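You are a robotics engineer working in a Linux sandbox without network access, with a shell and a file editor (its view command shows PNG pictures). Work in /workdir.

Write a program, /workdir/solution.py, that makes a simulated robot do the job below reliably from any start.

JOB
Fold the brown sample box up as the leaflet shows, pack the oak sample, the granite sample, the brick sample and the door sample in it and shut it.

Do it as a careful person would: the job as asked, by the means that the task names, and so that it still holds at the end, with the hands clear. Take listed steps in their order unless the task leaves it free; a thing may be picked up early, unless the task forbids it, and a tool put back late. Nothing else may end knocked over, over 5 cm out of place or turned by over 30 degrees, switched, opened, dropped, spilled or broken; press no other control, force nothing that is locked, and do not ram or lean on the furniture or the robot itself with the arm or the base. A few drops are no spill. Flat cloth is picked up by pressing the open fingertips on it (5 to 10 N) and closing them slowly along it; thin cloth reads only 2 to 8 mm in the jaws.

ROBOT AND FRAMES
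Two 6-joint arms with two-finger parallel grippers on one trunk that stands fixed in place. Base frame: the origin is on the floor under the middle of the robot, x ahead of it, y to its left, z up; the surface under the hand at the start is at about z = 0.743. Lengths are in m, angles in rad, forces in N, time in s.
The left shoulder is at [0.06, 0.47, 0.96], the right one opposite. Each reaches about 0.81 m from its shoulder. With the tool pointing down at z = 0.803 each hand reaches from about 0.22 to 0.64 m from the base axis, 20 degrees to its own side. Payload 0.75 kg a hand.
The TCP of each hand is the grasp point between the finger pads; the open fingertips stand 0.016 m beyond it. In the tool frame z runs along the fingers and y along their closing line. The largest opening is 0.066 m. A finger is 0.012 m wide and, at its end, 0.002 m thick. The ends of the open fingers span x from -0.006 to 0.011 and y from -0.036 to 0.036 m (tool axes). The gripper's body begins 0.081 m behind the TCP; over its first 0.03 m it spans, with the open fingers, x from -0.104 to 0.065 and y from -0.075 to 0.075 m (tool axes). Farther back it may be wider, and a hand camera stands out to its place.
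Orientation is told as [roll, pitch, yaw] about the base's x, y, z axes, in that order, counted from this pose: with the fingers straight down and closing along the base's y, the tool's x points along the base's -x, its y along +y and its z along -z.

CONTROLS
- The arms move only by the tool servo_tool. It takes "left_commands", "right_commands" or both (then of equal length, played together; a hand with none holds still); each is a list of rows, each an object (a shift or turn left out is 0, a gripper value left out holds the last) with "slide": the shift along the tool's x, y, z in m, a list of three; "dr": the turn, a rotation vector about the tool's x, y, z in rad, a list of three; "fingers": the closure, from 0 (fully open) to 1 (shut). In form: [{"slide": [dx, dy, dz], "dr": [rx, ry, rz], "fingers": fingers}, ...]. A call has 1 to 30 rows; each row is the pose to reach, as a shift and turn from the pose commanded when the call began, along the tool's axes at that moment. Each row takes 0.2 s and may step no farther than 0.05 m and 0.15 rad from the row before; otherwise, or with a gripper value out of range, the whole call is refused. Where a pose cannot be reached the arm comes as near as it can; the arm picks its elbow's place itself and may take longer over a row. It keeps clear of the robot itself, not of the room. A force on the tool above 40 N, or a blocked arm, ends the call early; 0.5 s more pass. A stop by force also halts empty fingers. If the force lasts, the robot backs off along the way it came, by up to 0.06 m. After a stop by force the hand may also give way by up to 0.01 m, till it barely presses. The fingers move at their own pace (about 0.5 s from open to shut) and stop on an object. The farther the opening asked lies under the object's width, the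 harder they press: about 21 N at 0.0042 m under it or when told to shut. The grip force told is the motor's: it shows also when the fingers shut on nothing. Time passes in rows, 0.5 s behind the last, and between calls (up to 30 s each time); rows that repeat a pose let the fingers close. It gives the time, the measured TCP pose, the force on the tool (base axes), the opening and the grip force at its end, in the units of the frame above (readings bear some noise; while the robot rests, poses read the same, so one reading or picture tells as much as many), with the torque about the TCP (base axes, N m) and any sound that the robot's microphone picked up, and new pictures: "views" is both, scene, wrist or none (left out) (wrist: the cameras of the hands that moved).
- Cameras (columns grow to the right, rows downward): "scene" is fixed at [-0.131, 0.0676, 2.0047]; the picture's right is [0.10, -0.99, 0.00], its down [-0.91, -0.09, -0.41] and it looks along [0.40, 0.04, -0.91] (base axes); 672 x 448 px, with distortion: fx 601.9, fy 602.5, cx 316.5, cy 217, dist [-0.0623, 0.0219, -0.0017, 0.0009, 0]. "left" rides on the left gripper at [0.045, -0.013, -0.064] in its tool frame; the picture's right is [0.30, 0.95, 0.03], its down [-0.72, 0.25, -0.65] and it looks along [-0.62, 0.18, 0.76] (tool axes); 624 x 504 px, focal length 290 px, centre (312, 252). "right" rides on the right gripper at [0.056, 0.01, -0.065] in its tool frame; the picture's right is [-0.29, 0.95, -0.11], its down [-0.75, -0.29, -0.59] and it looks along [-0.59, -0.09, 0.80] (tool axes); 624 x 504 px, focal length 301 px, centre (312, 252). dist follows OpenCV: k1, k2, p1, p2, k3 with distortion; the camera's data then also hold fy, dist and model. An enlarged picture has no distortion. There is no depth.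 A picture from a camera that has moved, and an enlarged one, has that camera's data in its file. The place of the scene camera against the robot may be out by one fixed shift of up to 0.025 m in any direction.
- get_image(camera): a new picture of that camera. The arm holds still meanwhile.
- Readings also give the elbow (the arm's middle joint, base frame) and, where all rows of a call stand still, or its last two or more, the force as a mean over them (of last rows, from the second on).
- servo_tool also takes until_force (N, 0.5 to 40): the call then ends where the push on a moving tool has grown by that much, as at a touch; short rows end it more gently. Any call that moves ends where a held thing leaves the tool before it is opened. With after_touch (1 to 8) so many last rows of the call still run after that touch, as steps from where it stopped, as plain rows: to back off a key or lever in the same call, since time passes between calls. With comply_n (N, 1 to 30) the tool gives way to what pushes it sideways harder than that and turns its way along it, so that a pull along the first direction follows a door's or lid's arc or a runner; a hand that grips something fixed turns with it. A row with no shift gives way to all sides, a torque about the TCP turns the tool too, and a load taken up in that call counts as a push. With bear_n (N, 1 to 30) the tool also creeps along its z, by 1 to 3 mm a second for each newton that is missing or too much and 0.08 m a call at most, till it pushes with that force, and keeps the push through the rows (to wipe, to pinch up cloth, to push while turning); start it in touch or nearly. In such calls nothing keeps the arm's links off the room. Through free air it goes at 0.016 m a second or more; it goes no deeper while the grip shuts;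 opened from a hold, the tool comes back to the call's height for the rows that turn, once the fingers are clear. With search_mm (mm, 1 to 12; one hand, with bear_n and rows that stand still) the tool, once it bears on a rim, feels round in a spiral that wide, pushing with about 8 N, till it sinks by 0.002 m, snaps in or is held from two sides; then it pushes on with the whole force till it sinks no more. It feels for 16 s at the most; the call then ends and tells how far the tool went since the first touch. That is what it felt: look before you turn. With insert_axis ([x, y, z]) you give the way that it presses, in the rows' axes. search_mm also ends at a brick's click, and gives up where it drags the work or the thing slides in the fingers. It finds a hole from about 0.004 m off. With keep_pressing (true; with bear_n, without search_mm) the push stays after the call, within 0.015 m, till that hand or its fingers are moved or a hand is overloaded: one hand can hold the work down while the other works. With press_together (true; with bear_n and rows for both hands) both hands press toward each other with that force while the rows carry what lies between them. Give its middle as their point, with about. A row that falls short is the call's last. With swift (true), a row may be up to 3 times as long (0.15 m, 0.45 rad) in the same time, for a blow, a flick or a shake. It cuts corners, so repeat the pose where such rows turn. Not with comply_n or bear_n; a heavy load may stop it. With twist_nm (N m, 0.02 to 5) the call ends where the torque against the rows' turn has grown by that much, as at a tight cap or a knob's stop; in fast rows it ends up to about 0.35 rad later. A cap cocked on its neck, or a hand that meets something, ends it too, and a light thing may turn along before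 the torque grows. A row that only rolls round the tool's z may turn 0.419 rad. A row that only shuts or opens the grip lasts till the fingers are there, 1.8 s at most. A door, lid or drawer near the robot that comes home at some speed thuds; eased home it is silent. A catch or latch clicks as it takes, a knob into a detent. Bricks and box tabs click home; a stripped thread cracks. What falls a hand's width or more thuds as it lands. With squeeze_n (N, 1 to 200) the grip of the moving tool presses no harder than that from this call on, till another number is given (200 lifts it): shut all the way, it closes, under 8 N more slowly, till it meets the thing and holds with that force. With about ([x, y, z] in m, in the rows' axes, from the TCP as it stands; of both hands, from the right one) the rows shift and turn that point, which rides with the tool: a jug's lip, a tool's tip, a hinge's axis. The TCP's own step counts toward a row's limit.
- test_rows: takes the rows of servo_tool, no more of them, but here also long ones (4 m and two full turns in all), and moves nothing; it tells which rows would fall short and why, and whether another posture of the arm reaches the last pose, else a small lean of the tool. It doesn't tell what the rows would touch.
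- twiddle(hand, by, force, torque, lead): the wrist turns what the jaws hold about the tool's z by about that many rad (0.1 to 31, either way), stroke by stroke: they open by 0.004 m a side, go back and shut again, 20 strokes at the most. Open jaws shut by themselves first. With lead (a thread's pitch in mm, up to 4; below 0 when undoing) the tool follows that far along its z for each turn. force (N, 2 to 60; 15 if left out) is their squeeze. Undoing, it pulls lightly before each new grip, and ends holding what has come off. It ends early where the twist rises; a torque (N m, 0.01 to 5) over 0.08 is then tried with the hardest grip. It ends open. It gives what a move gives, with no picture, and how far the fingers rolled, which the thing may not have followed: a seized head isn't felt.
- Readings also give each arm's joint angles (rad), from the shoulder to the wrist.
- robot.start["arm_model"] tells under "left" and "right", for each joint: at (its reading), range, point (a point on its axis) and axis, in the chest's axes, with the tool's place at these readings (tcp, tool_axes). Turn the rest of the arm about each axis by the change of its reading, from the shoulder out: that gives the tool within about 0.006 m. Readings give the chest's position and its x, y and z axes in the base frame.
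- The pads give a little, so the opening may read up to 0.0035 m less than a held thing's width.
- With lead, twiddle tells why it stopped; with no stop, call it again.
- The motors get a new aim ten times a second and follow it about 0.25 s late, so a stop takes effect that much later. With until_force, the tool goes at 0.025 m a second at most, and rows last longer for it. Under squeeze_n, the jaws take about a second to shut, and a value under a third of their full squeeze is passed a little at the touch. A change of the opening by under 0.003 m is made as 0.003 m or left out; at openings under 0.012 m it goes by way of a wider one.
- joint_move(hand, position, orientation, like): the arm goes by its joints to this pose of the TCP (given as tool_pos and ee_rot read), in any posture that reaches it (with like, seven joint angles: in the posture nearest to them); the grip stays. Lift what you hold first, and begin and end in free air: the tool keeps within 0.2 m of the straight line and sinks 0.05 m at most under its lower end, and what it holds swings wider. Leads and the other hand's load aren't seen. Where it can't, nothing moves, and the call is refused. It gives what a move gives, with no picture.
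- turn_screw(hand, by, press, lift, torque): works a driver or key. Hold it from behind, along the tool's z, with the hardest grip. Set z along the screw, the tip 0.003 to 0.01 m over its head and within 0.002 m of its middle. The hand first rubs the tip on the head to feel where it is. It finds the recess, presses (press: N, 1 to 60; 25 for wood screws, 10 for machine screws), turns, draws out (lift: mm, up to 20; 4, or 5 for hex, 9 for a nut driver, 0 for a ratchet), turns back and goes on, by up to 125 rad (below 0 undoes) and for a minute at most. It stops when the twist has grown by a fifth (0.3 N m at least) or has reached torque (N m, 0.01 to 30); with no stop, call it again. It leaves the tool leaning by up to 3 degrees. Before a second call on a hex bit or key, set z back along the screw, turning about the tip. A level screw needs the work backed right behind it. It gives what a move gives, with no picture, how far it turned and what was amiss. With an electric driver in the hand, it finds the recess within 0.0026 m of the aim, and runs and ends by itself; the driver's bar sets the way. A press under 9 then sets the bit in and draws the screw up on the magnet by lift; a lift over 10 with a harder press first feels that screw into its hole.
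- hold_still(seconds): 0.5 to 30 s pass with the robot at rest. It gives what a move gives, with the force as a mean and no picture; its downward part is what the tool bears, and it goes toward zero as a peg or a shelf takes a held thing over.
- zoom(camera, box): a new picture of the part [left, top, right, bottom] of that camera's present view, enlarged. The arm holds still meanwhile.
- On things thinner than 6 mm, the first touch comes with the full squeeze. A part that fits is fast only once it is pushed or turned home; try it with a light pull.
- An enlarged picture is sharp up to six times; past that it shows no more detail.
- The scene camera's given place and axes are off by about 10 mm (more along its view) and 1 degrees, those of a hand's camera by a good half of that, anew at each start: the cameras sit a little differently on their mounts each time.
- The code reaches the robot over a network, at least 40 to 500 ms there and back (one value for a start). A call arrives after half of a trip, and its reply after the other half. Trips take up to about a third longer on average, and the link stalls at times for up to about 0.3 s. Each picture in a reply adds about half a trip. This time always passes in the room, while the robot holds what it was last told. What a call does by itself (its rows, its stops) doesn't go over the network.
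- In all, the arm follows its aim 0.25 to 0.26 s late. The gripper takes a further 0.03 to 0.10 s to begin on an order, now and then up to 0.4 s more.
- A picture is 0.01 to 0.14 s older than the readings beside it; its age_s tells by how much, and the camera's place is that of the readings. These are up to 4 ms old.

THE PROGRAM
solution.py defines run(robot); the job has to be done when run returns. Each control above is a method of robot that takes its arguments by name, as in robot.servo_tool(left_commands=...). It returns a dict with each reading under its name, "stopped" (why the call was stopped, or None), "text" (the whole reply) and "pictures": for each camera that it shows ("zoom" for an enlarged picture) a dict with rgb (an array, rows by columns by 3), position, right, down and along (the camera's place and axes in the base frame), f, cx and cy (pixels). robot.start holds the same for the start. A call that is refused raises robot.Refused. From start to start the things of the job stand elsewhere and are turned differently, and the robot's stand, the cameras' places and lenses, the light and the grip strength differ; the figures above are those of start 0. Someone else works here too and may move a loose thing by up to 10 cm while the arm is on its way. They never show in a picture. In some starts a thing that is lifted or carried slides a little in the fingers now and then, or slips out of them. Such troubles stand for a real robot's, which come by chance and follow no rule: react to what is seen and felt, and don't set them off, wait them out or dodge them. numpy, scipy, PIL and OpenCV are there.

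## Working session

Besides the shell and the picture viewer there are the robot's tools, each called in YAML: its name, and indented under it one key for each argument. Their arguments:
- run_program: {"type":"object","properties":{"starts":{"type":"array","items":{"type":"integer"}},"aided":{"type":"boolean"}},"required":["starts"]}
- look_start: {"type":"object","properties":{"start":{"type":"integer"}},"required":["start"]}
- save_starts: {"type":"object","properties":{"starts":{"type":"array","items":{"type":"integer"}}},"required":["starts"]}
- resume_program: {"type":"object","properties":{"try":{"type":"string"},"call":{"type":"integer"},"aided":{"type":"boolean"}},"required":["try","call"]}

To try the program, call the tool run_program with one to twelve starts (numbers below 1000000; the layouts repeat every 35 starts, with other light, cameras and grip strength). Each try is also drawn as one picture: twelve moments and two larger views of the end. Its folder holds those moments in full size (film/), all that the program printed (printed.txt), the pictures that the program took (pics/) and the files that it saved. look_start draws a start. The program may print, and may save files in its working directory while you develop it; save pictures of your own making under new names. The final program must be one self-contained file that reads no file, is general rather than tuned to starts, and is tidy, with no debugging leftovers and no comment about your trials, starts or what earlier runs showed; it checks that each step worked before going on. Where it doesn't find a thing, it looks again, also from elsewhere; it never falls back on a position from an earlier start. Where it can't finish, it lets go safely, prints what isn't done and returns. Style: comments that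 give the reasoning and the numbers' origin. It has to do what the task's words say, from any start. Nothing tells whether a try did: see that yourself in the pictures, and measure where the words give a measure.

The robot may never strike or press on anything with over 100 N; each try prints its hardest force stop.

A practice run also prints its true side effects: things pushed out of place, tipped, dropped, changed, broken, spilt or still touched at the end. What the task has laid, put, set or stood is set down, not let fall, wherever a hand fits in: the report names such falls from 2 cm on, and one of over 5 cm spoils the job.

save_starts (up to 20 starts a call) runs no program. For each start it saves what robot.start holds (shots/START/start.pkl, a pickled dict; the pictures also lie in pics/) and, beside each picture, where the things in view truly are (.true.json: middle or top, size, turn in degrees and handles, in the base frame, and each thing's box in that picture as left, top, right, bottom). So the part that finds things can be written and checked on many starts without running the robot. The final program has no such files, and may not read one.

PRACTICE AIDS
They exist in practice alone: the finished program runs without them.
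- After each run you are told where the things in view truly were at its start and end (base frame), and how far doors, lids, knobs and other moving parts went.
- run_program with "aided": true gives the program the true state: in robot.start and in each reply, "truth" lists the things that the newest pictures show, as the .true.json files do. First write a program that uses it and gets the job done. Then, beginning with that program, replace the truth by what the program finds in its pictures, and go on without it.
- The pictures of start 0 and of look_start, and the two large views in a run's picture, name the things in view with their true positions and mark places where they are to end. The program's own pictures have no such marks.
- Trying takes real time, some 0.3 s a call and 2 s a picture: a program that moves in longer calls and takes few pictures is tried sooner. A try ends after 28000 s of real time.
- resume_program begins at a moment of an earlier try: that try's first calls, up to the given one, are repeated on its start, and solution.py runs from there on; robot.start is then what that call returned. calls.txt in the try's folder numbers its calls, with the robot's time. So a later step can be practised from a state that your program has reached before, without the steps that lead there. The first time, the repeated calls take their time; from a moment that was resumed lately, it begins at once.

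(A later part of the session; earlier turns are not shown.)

```bash
cd /workdir && ls && wc -l src/*.py dev/*.py && cat src/p1*.py src/p2*.py
```

```text
build.py
dev
ed.py
last.sh
lg
mont.py
pics
py
runs
shots
solution.py
src
start0
tmp
   119 src/p1_geometry.py
   224 src/p2_arm.py
   116 src/p3_things.py
   197 src/p4_vision.py
   136 src/p5_finding.py
   105 src/p6_room.py
   206 src/p7_bench.py
   261 src/p8_folding.py
   121 src/p9_job.py
    54 dev/bot0.py
    81 dev/bot1.py
    27 dev/box.py
    35 dev/fake.py
   100 dev/harness.py
    41 dev/kin.py
     9 dev/l.py
   355 dev/prim.py
    36 dev/show.py
  1501 dev/sol.py
    57 dev/vis0.py
     9 dev/wrap.py
  3790 total
"""Fold the brown mailer box, pack the four samples in it and shut it.

The left hand does all the folding, in the leaflet's order, and packs; the right hand only brings over the
samples that lie beyond the left one's reach.  Before each step the box is measured anew, by fitting a hinged
model of it to pictures of the hand camera, and is slid to where the arm has room for that step.  After each
step it is measured again, and the step is repeated if it has not worked.

Lengths are in mm and forces in N.  Joint angles are in rad, all other angles in degrees.  A pose is a 4 x 4
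matrix; a hand's pose is that of the middle between its fingertips.
"""
import re
from collections import namedtuple
from functools import partial
from itertools import product
from types import SimpleNamespace

import cv2
import numpy as np
from numpy.linalg import inv, norm
from scipy import ndimage
from scipy.optimize import least_squares
from scipy.spatial.transform import Rotation


class Setback(Exception):
    """A step went wrong in a way that a new look and a new try may put right."""


class GiveUp(Exception):
    """The job cannot go on."""


# ---------------------------------------------------------------------------------------------------- geometry

X, Y, Z = np.eye(3)


def sin(degrees):
    return np.sin(np.radians(degrees))


def cos(degrees):
    return np.cos(np.radians(degrees))


def heading(v):
    return np.degrees(np.arctan2(v[1], v[0]))


def unit(v):
    return v / np.maximum(norm(v, axis=-1, keepdims=True), 1e-12)


def polar(radius, angle, aside=0.0):
    """The 2D point at this radius and angle, set aside toward the smaller angles."""
    return np.array([radius * cos(angle) + aside * sin(angle), radius * sin(angle) - aside * cos(angle)])


def pose(axes, point):
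    T = np.eye(4)
    T[:3, :3], T[:3, 3] = axes, point
    return T


def shift(by):
    return pose(np.eye(3), by)


def raised(T, by):
    return shift(by * Z) @ T


def rotation(vector):
    return cv2.Rodrigues(np.array(vector, float))[0]


def turn(axis, angle, through=(0, 0, 0)):
    R = rotation(axis * np.radians(angle))
    return pose(R, through - R @ through)


def nudge(v):
    """The pose of a shift v[:3] and a rotation vector v[3:] (rad)."""
    return pose(rotation(v[3:6]), v[:3])


def lying(places, z):
    """Poses on a level surface from rows of (x, y, yaw)."""
    x, y, yaw = np.moveaxis(np.asarray(places, float), -1, 0)
    T = np.zeros(x.shape + (4, 4)) + np.eye(4)
    T[..., 0, 0], T[..., 0, 1], T[..., 1, 0], T[..., 1, 1] = cos(yaw), -sin(yaw), sin(yaw), cos(yaw)
    T[..., 0, 3], T[..., 1, 3], T[..., 2, 3] = x, y, z
    return T


def moved(T, points):
    """Points (n x 3) under a pose or a stack of poses, or one point under one pose."""
    points = np.asarray(points, float)
    if points.ndim == 1:
        return T[:3, :3] @ points + T[:3, 3]
    return points @ np.swapaxes(T[..., :3, :3], -1, -2) + T[..., None, :3, 3]


def grid(*axes):
    return np.stack(np.meshgrid(*axes, indexing="ij"), -1).reshape(-1, len(axes)).astype(float)


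def hand_pose(point, along=-Z, closing=Y):
    along = unit(np.asarray(along, float))
    closing = unit(closing - along * np.dot(closing, along))
    return pose(np.column_stack([np.cross(closing, along), closing, along]), point)


def straight(A, B, step, swing):
    """Poses from just after A to B, at most step (mm) and swing (degrees) apart."""
    D = inv(A) @ B
    v = np.r_[D[:3, 3], Rotation.from_matrix(D[:3, :3]).as_rotvec()]
    n = int(max(norm(v[:3]) / step, np.degrees(norm(v[3:])) / swing)) + 1
    return [A @ nudge(v * k / n) for k in range(1, n + 1)]
# -------------------------------------------------------------------------------------------------------- arms

# Link lengths and joint ranges as robot.start["arm_model"] tells them.  The joints are counted here as waist,
# shoulder, elbow, forearm roll, wrist pitch and wrist roll, all zero with the forearm and the hand level.
SHOULDER = {"left": np.array([60, 469.8, 960]), "right": np.array([60, -470.2, 960])}
UPPER_ARM, FOREARM, HAND = np.array([59.55, 0, 300]), 300.0, 215.74
TIP_BEYOND_TCP, WIDEST = 16.0, 66.0
LOWEST = np.array([-3.054, -1.815, -1.536, -3.054, -1.832, -3.054])
HIGHEST = np.array([3.054, 1.221, 1.536, 3.054, 2.199, 3.054])
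HAND_LEVEL = np.array([[0, 0, 1.0], [0, 1, 0], [-1, 0, 0]])
HAND_DOWN = np.diag([-1.0, 1, -1])
# The hand's outline in its own frame: the open fingers, their rail, what stands out to either side, the wrist.
HAND_OUTLINE = np.concatenate([grid([0], (-36, 36), [0]), grid((-24, 24), (-50, 50), [-60]),
                               grid((-22, 22), (-75, 75), (-88, -127)), grid([65], (-25, 25), (-78, -127)),
                               grid([-104], (-22, 22), (-115, -150)), grid((-35, 35), (-35, 35), (-170, -245))])
# How the soft joints follow, from commands compared with readings: their stiffness (N m/rad), their droop under
# the arm's weight (rad/N m) and the lag that friction leaves (rad, the shoulder's growing with its load).
STIFFNESS = np.array([43, 265, 227, 78, 37, 10.4])
DROOP = np.array([0, 2.3, 2.1, 0, 3, 0]) / 1e3
FRICTION, FRICTION_BY_LOAD = np.array([3, 4, 8.5, 3, 4, 3]) / 1e3, np.array([0, 1.25, 0, 0, 0, 0]) / 1e3

# One point of a hand's way: its pose, its opening (None: as it is), how hard it is to press down and, if it has
# lifted a large part of the box there, the box's corners.
Way = namedtuple("Way", "pose width press box", defaults=(None, 0.0, None))


def chain(side, q):
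    """The hand's pose, and a point on each joint's axis and that axis."""
    waist = rotation(Z * q[0])
    upper = waist @ rotation(Y * q[1])
    fore = upper @ rotation(Y * q[2]) @ rotation(X * q[3])
    hand = fore @ rotation(Y * q[4]) @ rotation(X * q[5])
    shoulder = SHOULDER[side]
    elbow = shoulder + upper @ UPPER_ARM
    wrist = elbow + FOREARM * fore[:, 0]
    return (pose(hand @ HAND_LEVEL, wrist + HAND * hand[:, 0]),
            np.array([shoulder, shoulder, elbow, wrist, wrist, wrist]),
            np.array([Z, waist[:, 1], waist[:, 1], fore[:, 0], fore[:, 1], hand[:, 0]]))


def posture(side, T):
    """Joint angles for a pose or a stack of poses, elbow up.  Out of reach, the arm comes out stretched."""
    wrist = T[..., :3, 3] - HAND * T[..., :3, 2] - SHOULDER[side]
    upper, kink = norm(UPPER_ARM), np.arctan2(UPPER_ARM[0], UPPER_ARM[2])
    far = np.clip(norm(wrist, axis=-1), 50, upper + FOREARM - 1)
    waist = np.arctan2(wrist[..., 1], wrist[..., 0])
    shoulder = (np.arctan2(norm(wrist[..., :2], axis=-1), wrist[..., 2]) - kink
                - np.arccos((upper ** 2 + far ** 2 - FOREARM ** 2) / (2 * upper * far)))
    elbow = np.pi / 2 + kink - np.arccos((upper ** 2 + FOREARM ** 2 - far ** 2) / (2 * upper * FOREARM))
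    fore = Rotation.from_euler("ZY", np.stack([waist, shoulder + elbow], -1).reshape(-1, 2)).inv().as_matrix()
    M = fore.reshape(waist.shape + (3, 3)) @ T[..., :3, :3] @ HAND_LEVEL.T
    return np.stack([waist, shoulder, elbow, np.arctan2(M[..., 1, 0], -M[..., 2, 0]),
                     np.arccos(np.clip(M[..., 0, 0], -1, 1)), np.arctan2(M[..., 0, 1], M[..., 0, 2])], -1)


def loads(side, q):
    """Joint torques (N m) from the arm's own weight, and from one newton along x, y and z at the fingertips."""
    T, points, axes = chain(side, q)

    def per_newton(at, last_joint):
        return np.cross(axes, at - points) * (np.arange(6) <= last_joint)[:, None] / 1e3

    # Weights (N) and their places, estimated from the size of the links.
    weights = [(7.75, points[1] + 0.7 * (points[2] - points[1]), 1),
               (7.16, points[2] + 0.62 * (points[3] - points[2]), 2),
               (1.13, points[3] + 47 * T[:3, 2], 4), (8.34, points[3] + 110 * T[:3, 2] - 12 * T[:3, 0], 5)]
    return sum(w * per_newton(at, joint) @ -Z for w, at, joint in weights), per_newton(T[:3, 3], 5)


def camera_pose(picture):
    axes = np.column_stack([picture["right"], picture["down"], picture["along"]])
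    return pose(Rotation.from_matrix(axes).as_matrix(), 1e3 * np.array(picture["position"]))


class Arm:
    """One arm, moved in true poses: what the readings miss and what the soft joints lose is made up for."""

    # The error of the readings is told by each joint's offset (rad) and bend under load (rad/N m), and by the
    # camera's shift and turn on its mount.  These are their likely sizes, from the robot's description.
    ERROR_SIZE = np.r_[[0.03, 0.03, 0.03, 0.08, 0.05, 0.05], [0.003] * 6, [5.0] * 3, [0.01] * 3]

    def __init__(self, robot, side):
        self.robot, self.side, self.reply = robot, side, robot.start
        self.error = np.zeros(18)
        self.mount = inv(self.read()) @ camera_pose(robot.start["pictures"][side])
        self.heard, self.squeeze = "", 200
        self.restart(known=False)

    def restart(self, known):
        """Go on from where the arm is.  Rows count from the commanded pose, which no reading tells."""
        self.command, self.command_known = self.read(), known
        self.q = posture(self.side, self.command)
        # Which way each joint last went, and what the readings have shown to be wanting in angle and in force.
        self.drift, self.trim, self.surplus = np.zeros(6), np.zeros(6), np.zeros(3)

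    def reading(self, name):
        return np.array(self.reply[f"{self.side}_{name}"])

    def read(self):
        axes = Rotation.from_euler("xyz", self.reading("ee_rot")).as_matrix() @ HAND_DOWN
        return pose(axes, 1e3 * self.reading("tool_pos")) @ shift(TIP_BEYOND_TCP * Z)

    def opening(self):
        return 1e3 * float(self.reading("opening"))

    def true(self, q):
        return chain(self.side, q + self.error[:6] + self.error[6:12] * loads(self.side, q)[0])[0]

    def joints(self, T):
        q = posture(self.side, T) - self.error[:6]
        return np.clip(q - self.error[6:12] * loads(self.side, q)[0], LOWEST + 0.03, HIGHEST - 0.03)

    def at(self):
        return self.true(posture(self.side, self.read()))

    def aim(self):
        return self.true(self.q)

    def camera(self, q):
        return self.true(q) @ self.mount @ nudge(self.error[12:])

    def order(self, press=0.0):
        """The pose to command so that the joints come to rest at self.q and the hand presses down."""
        weight, lever = loads(self.side, self.q)
        lag = (FRICTION + FRICTION_BY_LOAD * abs(weight)) * self.drift
        give = lever @ (self.surplus * min(press / 10, 1) - press * Z) / STIFFNESS
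        return chain(self.side, self.q - DROOP * weight + lag + self.trim + give)[0]

    def follow(self, ways, pace=25.0, planted=False, holding=False, **options):
        """Move through the ways, pace mm a row at most.  A planted hand stands still on the table, where
        an allowance for friction would only add to its force."""
        rows, last, here = [], self.command, self.aim()
        for way in ways:
            for T in straight(here, way.pose, pace, 5.5):
                q = self.joints(T)
                # Friction swings round within about 3 mrad; a trim holds only near where it was found.
                self.drift = np.zeros(6) if planted else np.clip(self.drift + (q - self.q) / 0.003, -1, 1)
                self.trim *= 0 if planted else np.exp(-abs(q - self.q) / 0.1)
                self.q = q
                rows += [(C, way.width) for C in straight(last, self.order(way.press), pace + 4, 8)]
                last = rows[-1][0]
            here = way.pose
        self.play(rows, holding, **options)

    def play(self, rows, holding=False, **options):
        while rows:
            batch, back = [], inv(self.command)
            for C, width in rows[:30]:
                D = back @ C
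                batch.append({"slide": (D[:3, 3] / 1e3).tolist(),
                              "dr": Rotation.from_matrix(D[:3, :3]).as_rotvec().tolist()})
                if width is not None:
                    batch[-1]["fingers"] = float(np.clip(1 - width / WIDEST, 0, 1))
            self.reply = self.robot.servo_tool(**{self.side + "_commands": batch}, squeeze_n=self.squeeze,
                                               **options)
            self.heard += " ".join(re.findall(r"heard:.*", self.reply["text"]))
            stopped = self.reply["stopped"]
            if stopped:
                self.command = self.read()
                if holding or "held thing left" not in stopped:
                    self.restart(known=True)
                    raise Setback(stopped)
                # Card that slides out of the fingers is part of several folds: go on from that row.
                rows = rows[min(int(re.search(r"row (\d+)", stopped)[1]), len(rows) - 1):]
                rows[:1] = [(C, rows[0][1]) for C in straight(self.command, rows[0][0], 30, 8)]
            elif "out of reach" in self.reply["text"]:
                self.restart(known=False)
                raise Setback("a pose was out of reach")
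            else:
                self.command, rows = rows[len(batch) - 1][0], rows[30:]

    def move(self, T, width=None, press=0.0, **options):
        self.follow([Way(T, width, press)], **options)

    def bear(self, ways, least, most, per_call=2, **options):
        """Follow the ways in short calls, and keep the pressing force within bounds.  Left alone it is up to
        10 N off; sideways, up to 5 N of the reading is the joints' friction."""
        for k in range(0, len(ways), per_call):
            self.follow(ways[k:k + per_call], **options)
            force = self.reading("ft_force")
            excess = force - np.clip(force, (-5, -5, least), (5, 5, most))
            self.surplus = np.clip(self.surplus + (0.5, 0.5, 0.8) * excess, -14, 14)

    def rise(self, by, **options):
        self.move(raised(self.aim(), by), **options)

    def let_go(self, width, back):
        """Open the fingers and draw them back along themselves."""
        self.follow([Way(self.aim(), width)] * 3 + [Way(self.aim() @ shift(-back * Z))], pace=12)

    def fingers(self, width):
        self.play([(self.command, width)] * 3)

    def settle(self, within=1.5):
        """Take out what friction has left between the aim and the readings."""
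        for _ in range(4):
            if norm(self.at()[:3, 3] - self.aim()[:3, 3]) < within:
                break
            short = self.q - posture(self.side, self.read())
            off = abs(short) > 0.0015
            same_way = short * self.drift > 0.9 * abs(short)
            self.trim = np.where(off, np.where(same_way, self.trim + short, 0), self.trim)
            self.drift = np.where(off, np.sign(short), self.drift)
            self.play([(self.order(), None)] * 2)

    def travel(self, T, height, width=None, holding=False):
        """Go up till the whole hand is above this height, across, and down to T."""
        A, B = (raised(P, max(0, height - moved(P, HAND_OUTLINE)[:, 2].min())) for P in (self.aim(), T))
        if not self.command_known:
            # A move by the joints names its pose outright, so the commanded pose is known from then on.
            self.move(A)
            tcp = self.command @ shift(-TIP_BEYOND_TCP * Z)
            self.reply = self.robot.joint_move(
                hand=self.side, position=(tcp[:3, 3] / 1e3).tolist(),
                orientation=Rotation.from_matrix(tcp[:3, :3] @ HAND_DOWN).as_euler("xyz").tolist())
            self.command_known = True
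        # The hand turns as evenly moving joints would turn it, which keeps the wrist within its ranges.
        qa, qb = self.joints(A), self.joints(B)
        n = int(max(abs(qb - qa).sum() / 0.2, norm(B[:3, 3] - A[:3, 3]) / 24)) + 2
        across = [pose(self.true(q)[:3, :3], p)
                  for q, p in zip(np.linspace(qa, qb, n), np.linspace(A[:3, 3], B[:3, 3], n))]
        self.surplus = np.zeros(3)
        # After a fast move the arm needs two more rows to catch up.
        self.follow([Way(A)] + [Way(P, width) for P in across[1:] + [T] * 3], holding=holding)
```

```bash
cd /workdir && cat src/p3*.py src/p6*.py
```

```text
# ------------------------------------------------------------------------------------------------------ things

CARD = 3.0
Panel = namedtuple("Panel", "parent crease width pieces")


def die_cut():
    """The blank as measured in enlarged pictures.  Its frame lies under the middle of the bottom, with y toward
    the lid and x toward the side that is farther from the robot.  A crease's frame has x across the panel and z
    out of its inner face; a panel is made of convex pieces, each given by the corners of both its faces."""
    panels = {}

    def add(name, parent, at, outward, width, *pieces):
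        solids = [np.array([(x, y, z) for x, y in piece for z in (0, CARD)], float) for piece in pieces]
        panels[name] = Panel(parent, lying([*at, heading(outward)], CARD / 2), width, solids)

    def mirrored(half, m=-1):
        return [(m * x, y) for x, y in half]

    def whole(*half):
        return list(half) + mirrored(half)

    tab = [(36, -196), (38, -199), (69, -199), (71, -196)]
    # The box lies on its bottom or on its back wall and lid, so both hinge on the crease between them.
    add("bottom", None, (0, 81.5), -Y, 163, whole((96.5, -81.5), (96.5, 81.5)))
    add("front wall", "bottom", (0, -81.5), -Y, 55, whole((96.5, -81.5), (98.3, -87), (98.3, -136.5)))
    add("wall top", "front wall", (0, -136.5), -Y, 7, whole((94, -136.5), (94, -143.5)))
    add("inner wall", "wall top", (0, -143.5), -Y, 52.5, whole((94, -143.5), (91, -196)), tab, mirrored(tab))
    add("back wall", None, (0, 81.5), Y, 55.1, whole((96.5, 81.5), (97, 136.6)))
    add("lid", "back wall", (0, 136.6), Y, 152, whole((92, 136.6), (92, 288.5)))
    add("tuck", "lid", (0, 288.5), Y, 45.9, whole((87.5, 288.5), (76, 334.4)))
    for side, m in (("far", 1), ("near", -1)):
        add(f"{side} side", "bottom", (m * 96.5, 0), m * X, 55.5,
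            mirrored([(96.5, -78.3), (152, -78.3), (152, 78.3), (96.5, 78.3)], m))
        add(f"{side} front ear", f"{side} side", (m * 125, -78.3), -Y, 59.9,
            mirrored([(100, -78.3), (100, -138.2), (140, -138.2), (150, -118.2), (150, -78.3)], m))
        add(f"{side} back ear", f"{side} side", (m * 125, 78.3), Y, 58.5,
            mirrored([(100, 78.3), (100, 136.8), (140, 136.8), (150, 116.8), (150, 78.3)], m))
        add(f"{side} wing", "lid", (m * 91.5, 228), m * X, 47.9,
            mirrored([(91.5, 142), (102, 143.6), (111.4, 149.9), (120.4, 160), (130.1, 174.5), (139.4, 192.8),
                      (139.4, 262.8), (91.5, 281.2)], m))
    return panels


PANELS = die_cut()
CREASES = list(PANELS)
# The leaflet on its stand, measured in the scene pictures: half its width, and how far its top edge lies behind
# and above its foot.
LEAFLET_HALF, LEAFLET_BACK, LEAFLET_UP = 205.0, 150.0, 255.0


class Thing:
    """Something on the table.  Its values are x, y and yaw, then whatever else its shape depends on."""

    def __init__(self, values, z):
        self.values, self.z = np.array(values, float), z

    @property
    def pose(self):
        return lying(self.values[:3], self.z)

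    def changed(self, values):
        return type(self)(values, self.z)

    def corners(self):
        return moved(self.pose, np.concatenate(self.solids()))


class Box(Thing):
    """The box, with the angle of each crease; box[name] is that angle."""

    def __getitem__(self, name):
        return self.values[3 + CREASES.index(name)]

    def __setitem__(self, name, angle):
        self.values[3 + CREASES.index(name)] = angle

    def folded(self, angles):
        other = self.changed(self.values)
        for name, angle in angles.items():
            other[name] = angle
        return other

    def frames(self):
        frames = {None: np.eye(4)}
        for (name, panel), angle in zip(PANELS.items(), self.values[3:]):
            frames[name] = frames[panel.parent] @ turn(panel.crease[:3, 1], -angle, panel.crease[:3, 3])
        return frames

    def crease(self, name):
        """The frame of a panel's crease, as it lies on the panel's parent."""
        return self.pose @ self.frames()[PANELS[name].parent] @ PANELS[name].crease

    def solids(self):
        return [moved(F, piece) for name, F in self.frames().items() if name for piece in PANELS[name].pieces]

    def part(self, name):
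        """One panel as a thing by itself."""
        return SimpleNamespace(pose=self.pose, solids=lambda: [moved(self.frames()[name], PANELS[name].pieces[0])])


class Sample(Thing):
    """A sample, with its length, width and thickness."""

    USUAL = (68.0, 45.0, 20.5)

    def solids(self):
        return [grid((-0.5, 0.5), (-0.5, 0.5), (0, 1)) * self.values[3:]]


class Leaflet(Thing):
    """The leaflet; its frame lies in the middle of its foot, with x pointing under it."""

    def solids(self):
        return [np.array([(x, y, z) for x, z in ((0, 0), (LEAFLET_BACK, LEAFLET_UP))
                          for y in (-LEAFLET_HALF, LEAFLET_HALF)])]
# ---------------------------------------------------------------------------------------------------- planning

# Joint ranges to plan in: short of the stops, of a stretched elbow and of a straight wrist, which flips.
EASY_LOW, EASY_HIGH = np.array([-2.9, -1.7, -1.05, -2.4, 0.2, -2.9]), np.array([2.9, 1.15, 1.47, 2.4, 2.1, 2.9])
# A step can be done with the hand leaning along the crease, and with either finger outermost.
Style = namedtuple("Style", "lean flip")


def across(crease, style, point, direction, offset=0.0, along=0.0):
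    """The pose of a hand that closes across a crease.  Seen along the crease, the hand stands in this direction
    from its fingertips, and the point lies offset from the middle between them, toward the smaller angles."""
    back, out = np.array([cos(direction), 0, sin(direction)]), np.array([sin(direction), 0, -cos(direction)])
    return crease @ hand_pose(np.array([point[0], along, point[1]]) - offset * out,
                              -back * cos(style.lean) - Y * sin(style.lean), style.flip * out)


def sweep(make, keys, n=8):
    """Ways made from rows of values, with n even steps from each row to the next."""
    rows = [keys[0]] + [row for a, b in zip(keys, keys[1:]) for row in np.linspace(a, b, n + 1)[1:]]
    return [make(*row) for row in rows]


def forearm_gap(arm, poses, points):
    """For each hand pose, how far its set of points is from the forearm, which is some 70 mm thick."""
    q = posture(arm.side, poses)
    elbow = SHOULDER[arm.side] + Rotation.from_euler("ZY", q[:, :2]).apply(UPPER_ARM)
    along = unit(poses[:, :3, 3] - HAND * poses[:, :3, 2] - elbow)[:, None]
    points = points - elbow[:, None]
    return norm(points - along * np.clip((points * along).sum(-1, keepdims=True), 0, FOREARM), axis=-1).min(-1) - 35


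class Room:
    """What the hands and the box have to keep clear of, and how far the table is known to reach."""

    def __init__(self, blank):
        self.z, self.samples, self.ground = blank.z, [], blank.corners()[:, :2]
        # Till it is found, the leaflet is taken to stand right behind the blank.
        self.leaflet = Leaflet([*moved(blank.pose, 165 * X)[:2], blank.values[2]], blank.z)

    def bears(self, points):
        """The table is convex, so it reaches at least round all that has been seen to stand on it."""
        self.ground = cv2.convexHull(np.r_[self.ground, points[:, :2]].astype(np.float32))[:, 0].astype(float)

    def footing(self, points):
        """How far points are within the known table."""
        inward = unit(np.roll(self.ground, -1, 0) - self.ground) @ [[0, 1], [-1, 0]]
        return (points[..., :2] @ inward.T - (self.ground * inward).sum(1)).min(-1)

    def gap(self, points):
        """How far points are, at least, from the platform, the arms' feet, the leaflet and the samples."""
        x, y, z = np.moveaxis(points, -1, 0)
        gaps = [np.maximum(x - PLATFORM_FRONT, np.maximum(z - PLATFORM_TOP, PLATFORM_UNDER - z)),
                np.maximum(np.hypot(x - SHOULDER["left"][0], abs(y) - SHOULDER["left"][1]) - 120, abs(z - 910) - 90)]
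        x, y, z = np.moveaxis(moved(inv(self.leaflet.pose), points), -1, 0)
        before = (z * LEAFLET_BACK - x * LEAFLET_UP) / np.hypot(LEAFLET_BACK, LEAFLET_UP)
        gaps.append(np.maximum(before, np.maximum(abs(y) - LEAFLET_HALF, z - LEAFLET_UP)))
        for sample in self.samples:
            gaps.append((abs(moved(inv(sample.pose), points)) - sample.values[3:] * (0.5, 0.5, 1)).max(-1))
        return np.minimum.reduce(gaps)

    def leeway(self, arm, poses):
        """By how much a row of hand poses, or each of a stack of such rows, could be off before the hand comes
        within 10 mm of something or a joint leaves its easy range.  A radian counts as 150 mm."""
        q = posture(arm.side, poses) - arm.error[:6]
        swing = abs(np.diff(q, axis=-2)).max((-1, -2), initial=0)
        joints = np.minimum(np.minimum(q - EASY_LOW, EASY_HIGH - q).min((-1, -2)), 1.8 - swing)
        points = moved(poses, HAND_OUTLINE)
        on_table = points[..., 2:, 2].min((-1, -2)) < self.z + 6
        return np.minimum(150 * joints, self.gap(points).min((-1, -2)) - 10) - 100 * on_table

    def standing(self, places, points):
        """The like for points of the box, in its own frame, with the box at these places."""
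        bottom, points = (moved(lying(places, self.z), p) for p in (PANELS["bottom"].pieces[0], points))
        return np.minimum(self.gap(points).min(-1) - 8, self.footing(bottom).min(-1) + 10)

    def choose(self, arm, box, plan, leans, can_turn):
        """The place of the box and the style that leave a step the most leeway, and that leeway.  Beyond 15 mm
        more is no better; then it counts not to lean the hand and not to move the box, or not far."""
        def rim(corners):
            return moved(local, np.linspace(corners[:-2:2], corners[2::2], 3, endpoint=False).reshape(-1, 3))

        def some(ways):
            return [ways[k] for k in sorted(set(np.linspace(0, len(ways) - 1, 13).round().astype(int)))]

        here, local, shape = box.values[:3], inv(box.pose), box.corners()
        lifted = {k: rim(way.box) for k, way in enumerate(some(plan(box, Style(0, 1)))) if way.box is not None}
        yaws = range(-48, 49, 8) if can_turn else here[2:]
        places = np.r_[[here], grid(range(290, 531, 15), range(100, 521, 20), yaws)]
        room = np.minimum.reduce([self.standing(places, points) for points in [rim(shape), *lifted.values()]])
        for share in (0.25, 0.5, 0.75):  # The way there may be as tight as the present place.
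            passing = self.standing(here + share * (places - here), rim(shape))
            room -= 100 * (passing < min(passing[0], 0) - 1)
        keep = (room > -8) | (np.arange(len(room)) == 0)
        places, room, options = places[keep], room[keep], []
        effort = np.r_[0, 9 + 0.02 * norm((places - here)[1:] * (1, 1, 5), axis=1)]
        for style in map(Style._make, product(leans, (1, -1))):
            ways, boxes = some(plan(box, style)), lying(places, self.z)
            poses = boxes[:, None] @ local @ np.array([way.pose for way in ways])
            pressing = moved(poses[:, [way.press > 0 for way in ways]], HAND_OUTLINE[:2])
            leeway = np.minimum.reduce(
                [room, self.leeway(arm, poses), self.footing(pressing).min((-1, -2), initial=99)]
                + [forearm_gap(arm, poses[:, k], moved(boxes, points)) for k, points in lifted.items()])
            worth = np.minimum(3 * leeway, np.minimum(leeway, 15)) - 0.35 * abs(style.lean) - effort
            options.append((worth.max(), places[worth.argmax()], style, leeway[worth.argmax()]))
        return max(options, key=lambda option: option[0])[1:]
```

```bash
cd /workdir && cat src/p4*.py src/p5*.py
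```

```text
# ------------------------------------------------------------------------------------------------------ vision

# One open finger in the hand's frame, with some margin, as it shows in the hand cameras.
FINGER = np.array([(x, y, z) for half, thick, z in ((10, 5, 3), (29, 22, -60))
                   for x in (3 - half, 3 + half) for y in (-2.5, thick)], float)
# The robot's platform, from the pictures and from where the robot refuses to go: front edge, top and underside.
PLATFORM_FRONT, PLATFORM_TOP, PLATFORM_UNDER = 173.0, 837.0, 785.0


class View:
    """A picture and where it was taken.  `evidence` tells for each pixel whether it shows the thing sought (1),
    something else (-1) or nothing of use (0)."""

    def __init__(self, picture, eye):
        self.lens = {key: value for key, value in picture.items() if key != "rgb"}
        self.eye = eye
        # The added 6 grey levels keep the colour of nearly black pixels from being noise.
        self.rgb = cv2.GaussianBlur(np.asarray(picture["rgb"], np.float32), (0, 0), 0.7) + 6
        self.clear = np.pad(np.ones(np.subtract(self.rgb.shape[:2], 4), np.float32), 2)
        self.evidence = np.zeros_like(self.clear)

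    def pixels(self, points):
        P = (points - self.eye[:3, 3]) @ self.eye[:3, :3]
        x, y = (P[..., k] / np.maximum(P[..., 2], 3) for k in (0, 1))
        if self.lens.get("dist") is not None:
            k1, k2, p1, p2, k3 = self.lens["dist"]
            r = np.minimum(x * x + y * y, 2)
            gain = 1 + r * (k1 + r * (k2 + r * k3))
            x, y = x * gain + 2 * p1 * x * y + p2 * (r + 2 * x * x), y * gain + p1 * (r + 2 * y * y) + 2 * p2 * x * y
        f = self.lens["f"]
        return np.stack([self.lens["cx"] + f * x, self.lens["cy"] + self.lens.get("fy", f) * y], -1) - 0.5

    def value(self, image, points):
        """An image's values where the points show; its border stands for everything beyond it."""
        uv = np.clip(self.pixels(points) + 0.5, 0, np.array(image.shape[1::-1]) - 1).astype(int)
        return image[uv[..., 1], uv[..., 0]]

    def hide(self, solid):
        cv2.fillConvexPoly(self.clear, cv2.convexHull(self.pixels(solid).astype(np.int32)), 0)

    def rays(self):
        """The direction in which each pixel looks, distortion aside."""
        rows, columns = np.indices(self.clear.shape) + 0.5
        return np.dstack([columns - self.lens["cx"], rows - self.lens["cy"],
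                          np.full(rows.shape, self.lens["f"])]) @ self.eye[:3, :3].T

    def hide_platform(self):
        rays = self.rays()
        reach = (PLATFORM_TOP - self.eye[2, 3]) / np.minimum(rays[..., 2], -1e-3)
        self.clear[self.eye[0, 3] + reach * rays[..., 0] < PLATFORM_FRONT] = 0

    def warmth(self):
        return (self.rgb[..., 0] - self.rgb[..., 2]) / self.rgb.sum(-1)

    def colours_round(self, box):
        """The colours of the card and of the table: the warmest and the coldest that are common near the box."""
        around = moved(box.pose, grid(range(-180, 181, 10), range(-220, 341, 10), [CARD]))
        around = around[self.value(self.clear, around) > 0]
        if len(around) < 100:
            raise Setback("the box is out of sight")
        colours = self.value(self.rgb, around)[np.argsort(self.value(self.warmth(), around))]
        return [np.median(colours[int(a * len(colours)):int(b * len(colours))], 0)
                for a, b in ((0.8, 0.9), (0.02, 0.1))]

    def seek_card(self, box):
        """Card is told by how much redder than blue it is.  The colour cast differs between cameras, but the
        table always lies about 0.3 below the card."""
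        card = self.colours_round(box)[0]
        self.evidence = np.clip((self.warmth() - (card[0] - card[2]) / card.sum() + 0.16) / 0.09, -1, 1) * self.clear

    def seek_samples(self, table, z):
        """Against the table's colour, oak and brick are 1.3 redder and the door 0.3 greener, in logarithms of the
        channels' ratios.  The grey granite is told by its speckles, which are under 6 mm wide."""
        def disc(mm):
            size = 2 * int(mm * self.lens["f"] / (self.eye[2, 3] - z) / 2) + 1
            return cv2.getStructuringElement(cv2.MORPH_ELLIPSE, (size, size))

        tint, light = np.log(self.rgb / table), np.log(self.rgb.sum(-1) + 200)  # The 200 tame the grain in shadow.
        speckle = cv2.morphologyEx(light, cv2.MORPH_CLOSE, disc(6)) - cv2.morphologyEx(light, cv2.MORPH_OPEN, disc(6))
        unlike = np.maximum.reduce([tint @ (1, 0, -1) / 0.8, tint @ (-0.5, 1, -0.5) / 0.18, speckle / 0.11])
        unlike = cv2.morphologyEx(unlike.astype(np.float32) * self.clear, cv2.MORPH_CLOSE, disc(12))
        self.evidence = np.clip(2.5 * (unlike - 1), -1, 1) * self.clear


class Outline:
    """Points on the outline that a thing shows to a camera, each bound to the edge on which it lies."""

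    def __init__(self, view, thing, spacing):
        solids, eye = thing.solids(), moved(inv(thing.pose), view.eye[:3, 3])
        corners = np.concatenate(solids)
        # The thing is cast from the camera on the table, which works for corners behind the lens as well.
        cast = eye[:2] + (corners[:, :2] - eye[:2]) * (eye[2] / np.maximum(eye[2] - corners[:, 2:], 5))
        covered, first, found = np.zeros((1600, 1600), np.uint8), 0, []
        for solid in solids:
            hull = first + cv2.convexHull(cast[first:first + len(solid)].astype(np.float32), returnPoints=False)[:, 0]
            cv2.fillConvexPoly(covered, np.round(cast[hull] + 800).astype(np.int32), 1)
            for a, b in zip(hull, np.roll(hull, -1)):
                n = int(min(norm(corners[b] - corners[a]), norm(cast[b] - cast[a])) / spacing + 0.3)
                found += [(a, b, (k + 0.5) / n) for k in range(n)]
            first += len(solid)
        a, b, share = np.array(found).T
        a, b, share = a.astype(int), b.astype(int), share[:, None]
        outward = unit(cast[b] - cast[a]) @ [[0, -1], [1, 0]]
        free = np.ones(len(a), bool)
        for gap in (1.8, 5):  # The slits between panels are narrower than 5 mm and do not count.
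            x, y = np.clip(cast[a] + share * (cast[b] - cast[a]) + gap * outward + 800.5, 0, 1599).astype(int).T
            free &= covered[y, x] == 0
        self.a, self.b, self.share = a[free], b[free], share[free]
        self.outward = np.pad(outward[free], ((0, 0), (0, 1)))

    def points(self, thing):
        corners = np.concatenate(thing.solids())
        return corners[self.a] + self.share * (corners[self.b] - corners[self.a])


def match(views, thing, places, margin):
    """For each place, the length of outline that has the thing inside and none of it outside, at this margin,
    less the length of which that is not so."""
    total = np.zeros(len(places))
    for view in views:
        outline = Outline(view, thing, 1.5 * margin)
        points, step = outline.points(thing), margin * outline.outward
        for k in range(0, len(places), 2000):
            T = lying(places[k:k + 2000], thing.z)
            inside, outside = (view.value(view.evidence, moved(T, points + d)) for d in (-step, step))
            total[k:k + 2000] += 1.5 * margin * np.minimum(inside, -outside).sum(1)
    return total


def search(views, thing, reach, swing, step, turn_step):
    """The thing at its best place within reach (mm) and swing (degrees) of its present one."""
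    def both_ways(most, by):
        return by * np.arange(-round(most / by), round(most / by) + 1)

    places = thing.values[:3] + grid(both_ways(reach, step), both_ways(reach, step), both_ways(swing, turn_step))
    return thing.changed(np.r_[places[match(views, thing, places, step).argmax()], thing.values[3:]])


def edges_near(view, points, outward, reach):
    """Where the evidence falls off within reach (pixels) of each outline point: the pixel, the edge's normal, and
    whether the point is in sight and whether an edge was found."""
    at = view.pixels(points)
    along = unit(view.pixels(points + 0.1 * np.cross(Z, outward)) - at)
    normal = view.pixels(points + 0.1 * outward) - at
    normal = unit(normal - along * (normal * along).sum(1, keepdims=True))
    steps = np.arange(-reach - 3, reach + 3.1, 0.5)
    line = at[:, None] + steps[:, None] * normal[:, None]
    profile, clear = (ndimage.map_coordinates(image, [line[..., 1], line[..., 0]], order=1)
                      for image in (view.evidence, view.clear))
    fall = np.minimum(profile[:, :-12], -profile[:, 12:])
    crosses = (profile[:, 6:-6] > 0) & (profile[:, 7:-5] <= 0)
    best = (fall * crosses * (1 - 0.5 * (steps[6:-6] / reach) ** 2)).argmax(1)
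    each = np.arange(len(best))
    before, after = profile[each, best + 6], profile[each, best + 7]
    offset = steps[best + 6] + 0.5 * np.clip(before / np.maximum(before - after, 1e-6), 0, 1)
    in_sight = clear[:, len(steps) // 2 - 6:len(steps) // 2 + 7].min(1) > 0.5
    return at + offset[:, None] * normal, normal, in_sight, in_sight & ((fall * crosses)[each, best] > 0.25)


Fit = namedtuple("Fit", "thing eyes information points share")


def refine(views, thing, freedom, eye_freedom, reaches=(12, 8, 5, 3)):
    """Fit the thing's values and the cameras' poses to the edges in the pictures.  The freedoms tell how far
    each may well be off.  The result tells how many outline points, and which share of them, lie on an edge."""
    n, eyes = len(thing.values), [view.eye for view in views]
    sigma = np.maximum(np.r_[freedom, np.tile(np.repeat(eye_freedom, 3), len(views))], 1e-6)
    x = np.zeros(len(sigma))
    for reach in reaches:
        now = thing.changed(thing.values + x[:n])
        varied = [now.changed(now.values + 0.01 * e) for e in np.eye(n)]
        slopes, misses, sighted = [], [], 0
        for k, view in enumerate(views):
            own = slice(n + 6 * k, n + 6 * k + 6)
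            view.eye = eyes[k] @ nudge(x[own])
            outline = Outline(view, now, 4)
            points = moved(now.pose, outline.points(now))
            edge, normal, in_sight, found = edges_near(view, points, outline.outward @ now.pose[:3, :3].T, reach)
            at, slope = view.pixels(points), np.zeros((len(points), len(x)))
            for j, other in enumerate(varied):
                slope[:, j] = ((view.pixels(moved(other.pose, outline.points(other))) - at) * normal).sum(1) / 0.01
            for j, e in enumerate(np.eye(6)):
                view.eye = eyes[k] @ nudge(x[own] + 1e-4 * e)
                slope[:, own.start + j] = ((view.pixels(points) - at) * normal).sum(1) / 1e-4
            view.eye = eyes[k]
            slopes.append(slope[found])
            misses.append(((edge - at) * normal).sum(1)[found])
            sighted += in_sight.sum()
        J, miss, step = np.concatenate(slopes), np.concatenate(misses), np.zeros(len(x))
        for scale in np.geomspace(reach, max(0.8, reach / 6), 6):  # Edges of other things lose their weight.
            weight = 1 / (1 + ((miss - J @ step) / scale) ** 2) ** 2
            information = J.T @ (J * weight[:, None]) + np.diag(sigma ** -2)
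            step = np.linalg.solve(information, J.T @ (weight * miss) - x / sigma ** 2)
        x += step
    good = int((abs(miss - J @ step) < 1.5).sum())
    return Fit(thing.changed(thing.values + x[:n]), [eye @ nudge(v) for eye, v in zip(eyes, x[n:].reshape(-1, 6))],
               information, good, good / max(sighted, 1))
def hand_view(arm, picture):
    """The view of a hand camera, with its own fingers and the robot's platform left out."""
    q = posture(arm.side, camera_pose(picture) @ inv(arm.mount))
    view = View(picture, arm.camera(q))
    for side in (-1, 1):
        view.hide(moved(arm.true(q), (FINGER + arm.opening() / 2 * Y) * (1, side, 1)))
    view.hide_platform()
    return view


# A hand camera's view of the flat blank: the joint readings, the camera's pose in the blank's frame as the
# picture alone tells it, and the matrix that weighs an error of that pose.
Sighting = namedtuple("Sighting", "arm q view eye weight")


def sighting_of(blank, arm, view):
    """Readings may be 6 degrees off, which is some 50 mm on the table, so the blank is first searched for."""
    view.seek_card(blank)
    near = search([view], search([view], blank, 80, 12, 8, 3), 12, 4, 3, 1)
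    fit = refine([view], near, 0 * near.values, (30, 0.1), reaches=(24, 16, 12, 8, 5, 3))
    if fit.points < 60 or fit.share < 0.7:
        return None
    # However well the picture fits, the arm's model is good to about 0.5 mm and 0.002 rad only.
    doubt = inv(fit.information[-6:, -6:]) + np.diag(np.repeat((0.5, 0.002), 3)) ** 2
    q = posture(arm.side, camera_pose(view.lens) @ inv(arm.mount))
    return Sighting(arm, q, view, inv(fit.thing.pose) @ fit.eyes[0], np.linalg.cholesky(inv(doubt)).T)


def calibrate(arms, sightings, touches, blank):
    """Set the arms' errors so that all sightings agree on one place of the blank, and return it at that place.
    Touches are joint readings of the first arm with its fingertips on the blank."""
    def misfit(x):
        for arm, error in zip(arms, x[4:].reshape(len(arms), -1)):
            arm.error = error
        off = [inv(lying(x[:3], x[3]) @ s.eye) @ s.arm.camera(s.q) for s in sightings]
        seen = [s.weight @ np.r_[E[:3, 3], cv2.Rodrigues(E[:3, :3])[0][:, 0]] for s, E in zip(sightings, off)]
        felt = [(arms[0].true(q)[2, 3] - x[3] - CARD) / 0.3 for q in touches]
        return np.concatenate(seen + [felt, x[4:] / size[4:]])

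    size = np.r_[20, 20, 2, 20, np.tile(Arm.ERROR_SIZE, len(arms))]
    x = np.concatenate([blank.values[:3], [blank.z]] + [arm.error for arm in arms])
    x = least_squares(misfit, x, x_scale=size, loss="soft_l1", f_scale=3, max_nfev=8).x
    if abs(misfit(x)).max() > 15:  # Sightings of a blank that lies still agree to some 5 times their doubt.
        raise Setback("the box was moved during the calibration")
    return Box(np.r_[x[:3], blank.values[3:]], x[3])


def contrast(view, part):
    """The length of a panel's outline that shows as a change of shade, less some for that which does not."""
    outline = Outline(view, part, 3)
    sides = [moved(part.pose, outline.points(part) + d * outline.outward) for d in (-1.5, 1.5)]
    change = norm(np.log(view.value(view.rgb, sides[0]) / view.value(view.rgb, sides[1])), axis=1)
    return 3 * (np.minimum(change / 0.25, 1) - 0.45) @ view.value(view.clear, sides[1])


def measure(views, box, unsure):
    """Fit the box to the views.  It may have been moved by 10 cm, and the creases named may be at any angle."""
    def agreement(other, name):
        return (match(views, other, other.values[None, :3], 2.5)[0]
                + sum(contrast(view, other.part(name)) for view in views))

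    def fitted(other, reaches):
        # Folded creases may give a little in the fit, but only those that were worked on are measured anew.
        fit = refine(views, other, np.r_[5, 5, 2, 3 * (other.values[3:] > 0)], (1, 0.003), reaches)
        return fit._replace(thing=fit.thing.folded({name: other[name] for name in CREASES if name not in unsure}))

    for view in views:
        view.seek_card(box)
    box = search(views, box, 130, 30, 10, 3)
    for again in (False, True):
        box = fitted(search(views, box, 15, 4, 2.5, 0.8), (6, 3)).thing
        for name in unsure:
            angles = np.maximum(box[name] + np.arange(-8, 8.1), 0) if again else np.arange(0, 130, 3)
            box = max((box.folded({name: angle}) for angle in angles), key=lambda other: agreement(other, name))
    return fitted(box, (4, 3))


def in_place(view, box):
    """The share of the box's outline in sight that is within 7 mm of where it should be."""
    view.seek_card(box)
    outline = Outline(view, box, 4)
    inside, outside = (view.value(view.evidence, moved(box.pose, outline.points(box) + d * outline.outward))
                       for d in (-7, 7))
    return (np.sum((inside > 0) & (outside < 0)) + 5) / (np.count_nonzero(inside * outside) + 5)


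def find_leaflet(views, colours, blank):
    """The leaflet is where its white margins, its four dark brown drawings and the table before it agree best
    with the pictures.  Its points are given as (up the sheet, to the left)."""
    white = np.r_[grid([7], range(-195, 196, 30)), grid(range(30, 291, 37), (-199, 199)),
                  grid((20, 50, 85, 182), (-180, -60, 92))]
    brown = np.concatenate([at + grid((-12, 12), (-20, 20)) for at in ((58, 148), (52, 24), (50, -124), (215, 148))])
    sheet = np.r_[white, brown] @ [unit(np.array([LEAFLET_BACK, 0, LEAFLET_UP])), Y]
    points = np.r_[sheet, grid([-9], range(-195, 196, 30), [0])]
    pattern = np.where(np.arange(len(points)) < len(white), 1.0, -1.0)
    # Paper is redder than the table and bluer than the card: 1.5 and 3 times as bright as the card in these.
    whiteness = [np.clip(np.log((view.rgb / card / (1, 1, 1.8)).min(-1)) / 0.3, -1, 1) * view.clear
                 for view, (card, _) in zip(views, colours)]

    def agreement(places):
        at = moved(lying(places, blank.z), points)
        return sum(view.value(image, at) @ (pattern - pattern.mean()) for view, image in zip(views, whiteness))

    places = grid(range(380, 850, 15), range(-100, 600, 15), range(-45, 46, 5))
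    for step in (6, 2, 0):
        score = np.concatenate([agreement(part) for part in np.array_split(places, 10)])
        places = places[score.argmax()] + step * grid(range(-3, 4), range(-3, 4), np.arange(-3, 4) / 3)
    return Leaflet(places[0], blank.z), score.max() / len(points)


def fit_sample(views, at, z):
    """Fit a sample that lies within about 15 mm of a point."""
    tries = [search(views, Sample([*at, yaw, *Sample.USUAL], z), 16, 0, 4, 1) for yaw in range(0, 180, 15)]
    best = max(tries, key=lambda sample: match(views, sample, sample.values[None, :3], 4)[0])
    return refine(views, best, (8, 8, 8, 6, 4, 0.3), (1.5, 0.002), reaches=(10, 6, 4))


def is_sample(fit):
    """The samples' sizes differ by up to a fifth from the usual ones."""
    return fit.points >= 25 and fit.share > 0.55 and abs(fit.thing.values[3:5] / Sample.USUAL[:2] - 1).max() < 0.22


def sample_spots(views, z, xs, ys):
    """Points of the grid xs by ys where something of a sample's size has table all round it, the best first."""
    spots = grid(xs, ys, [z + 10])[:, None]
    inside, ring = (np.array([(*polar(radius, a), 0) for a in range(0, 360, 30)]) for radius in (15, 58))
    score, seen = 0, 0.5
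    for view in views:
        score += np.minimum(view.value(view.evidence, spots + inside).mean(1),
                            0.3 - view.value(view.evidence, spots + ring).mean(1))
        seen += view.value(view.clear, spots + inside).mean(1)
    score, found = score / seen, []
    while score.max() > 0.45 and len(found) < 8:
        found.append((spots[score.argmax(), 0, :2], score.max()))
        score[norm(spots[:, 0, :2] - found[-1][0], axis=1) < 45] = 0
    return found
```

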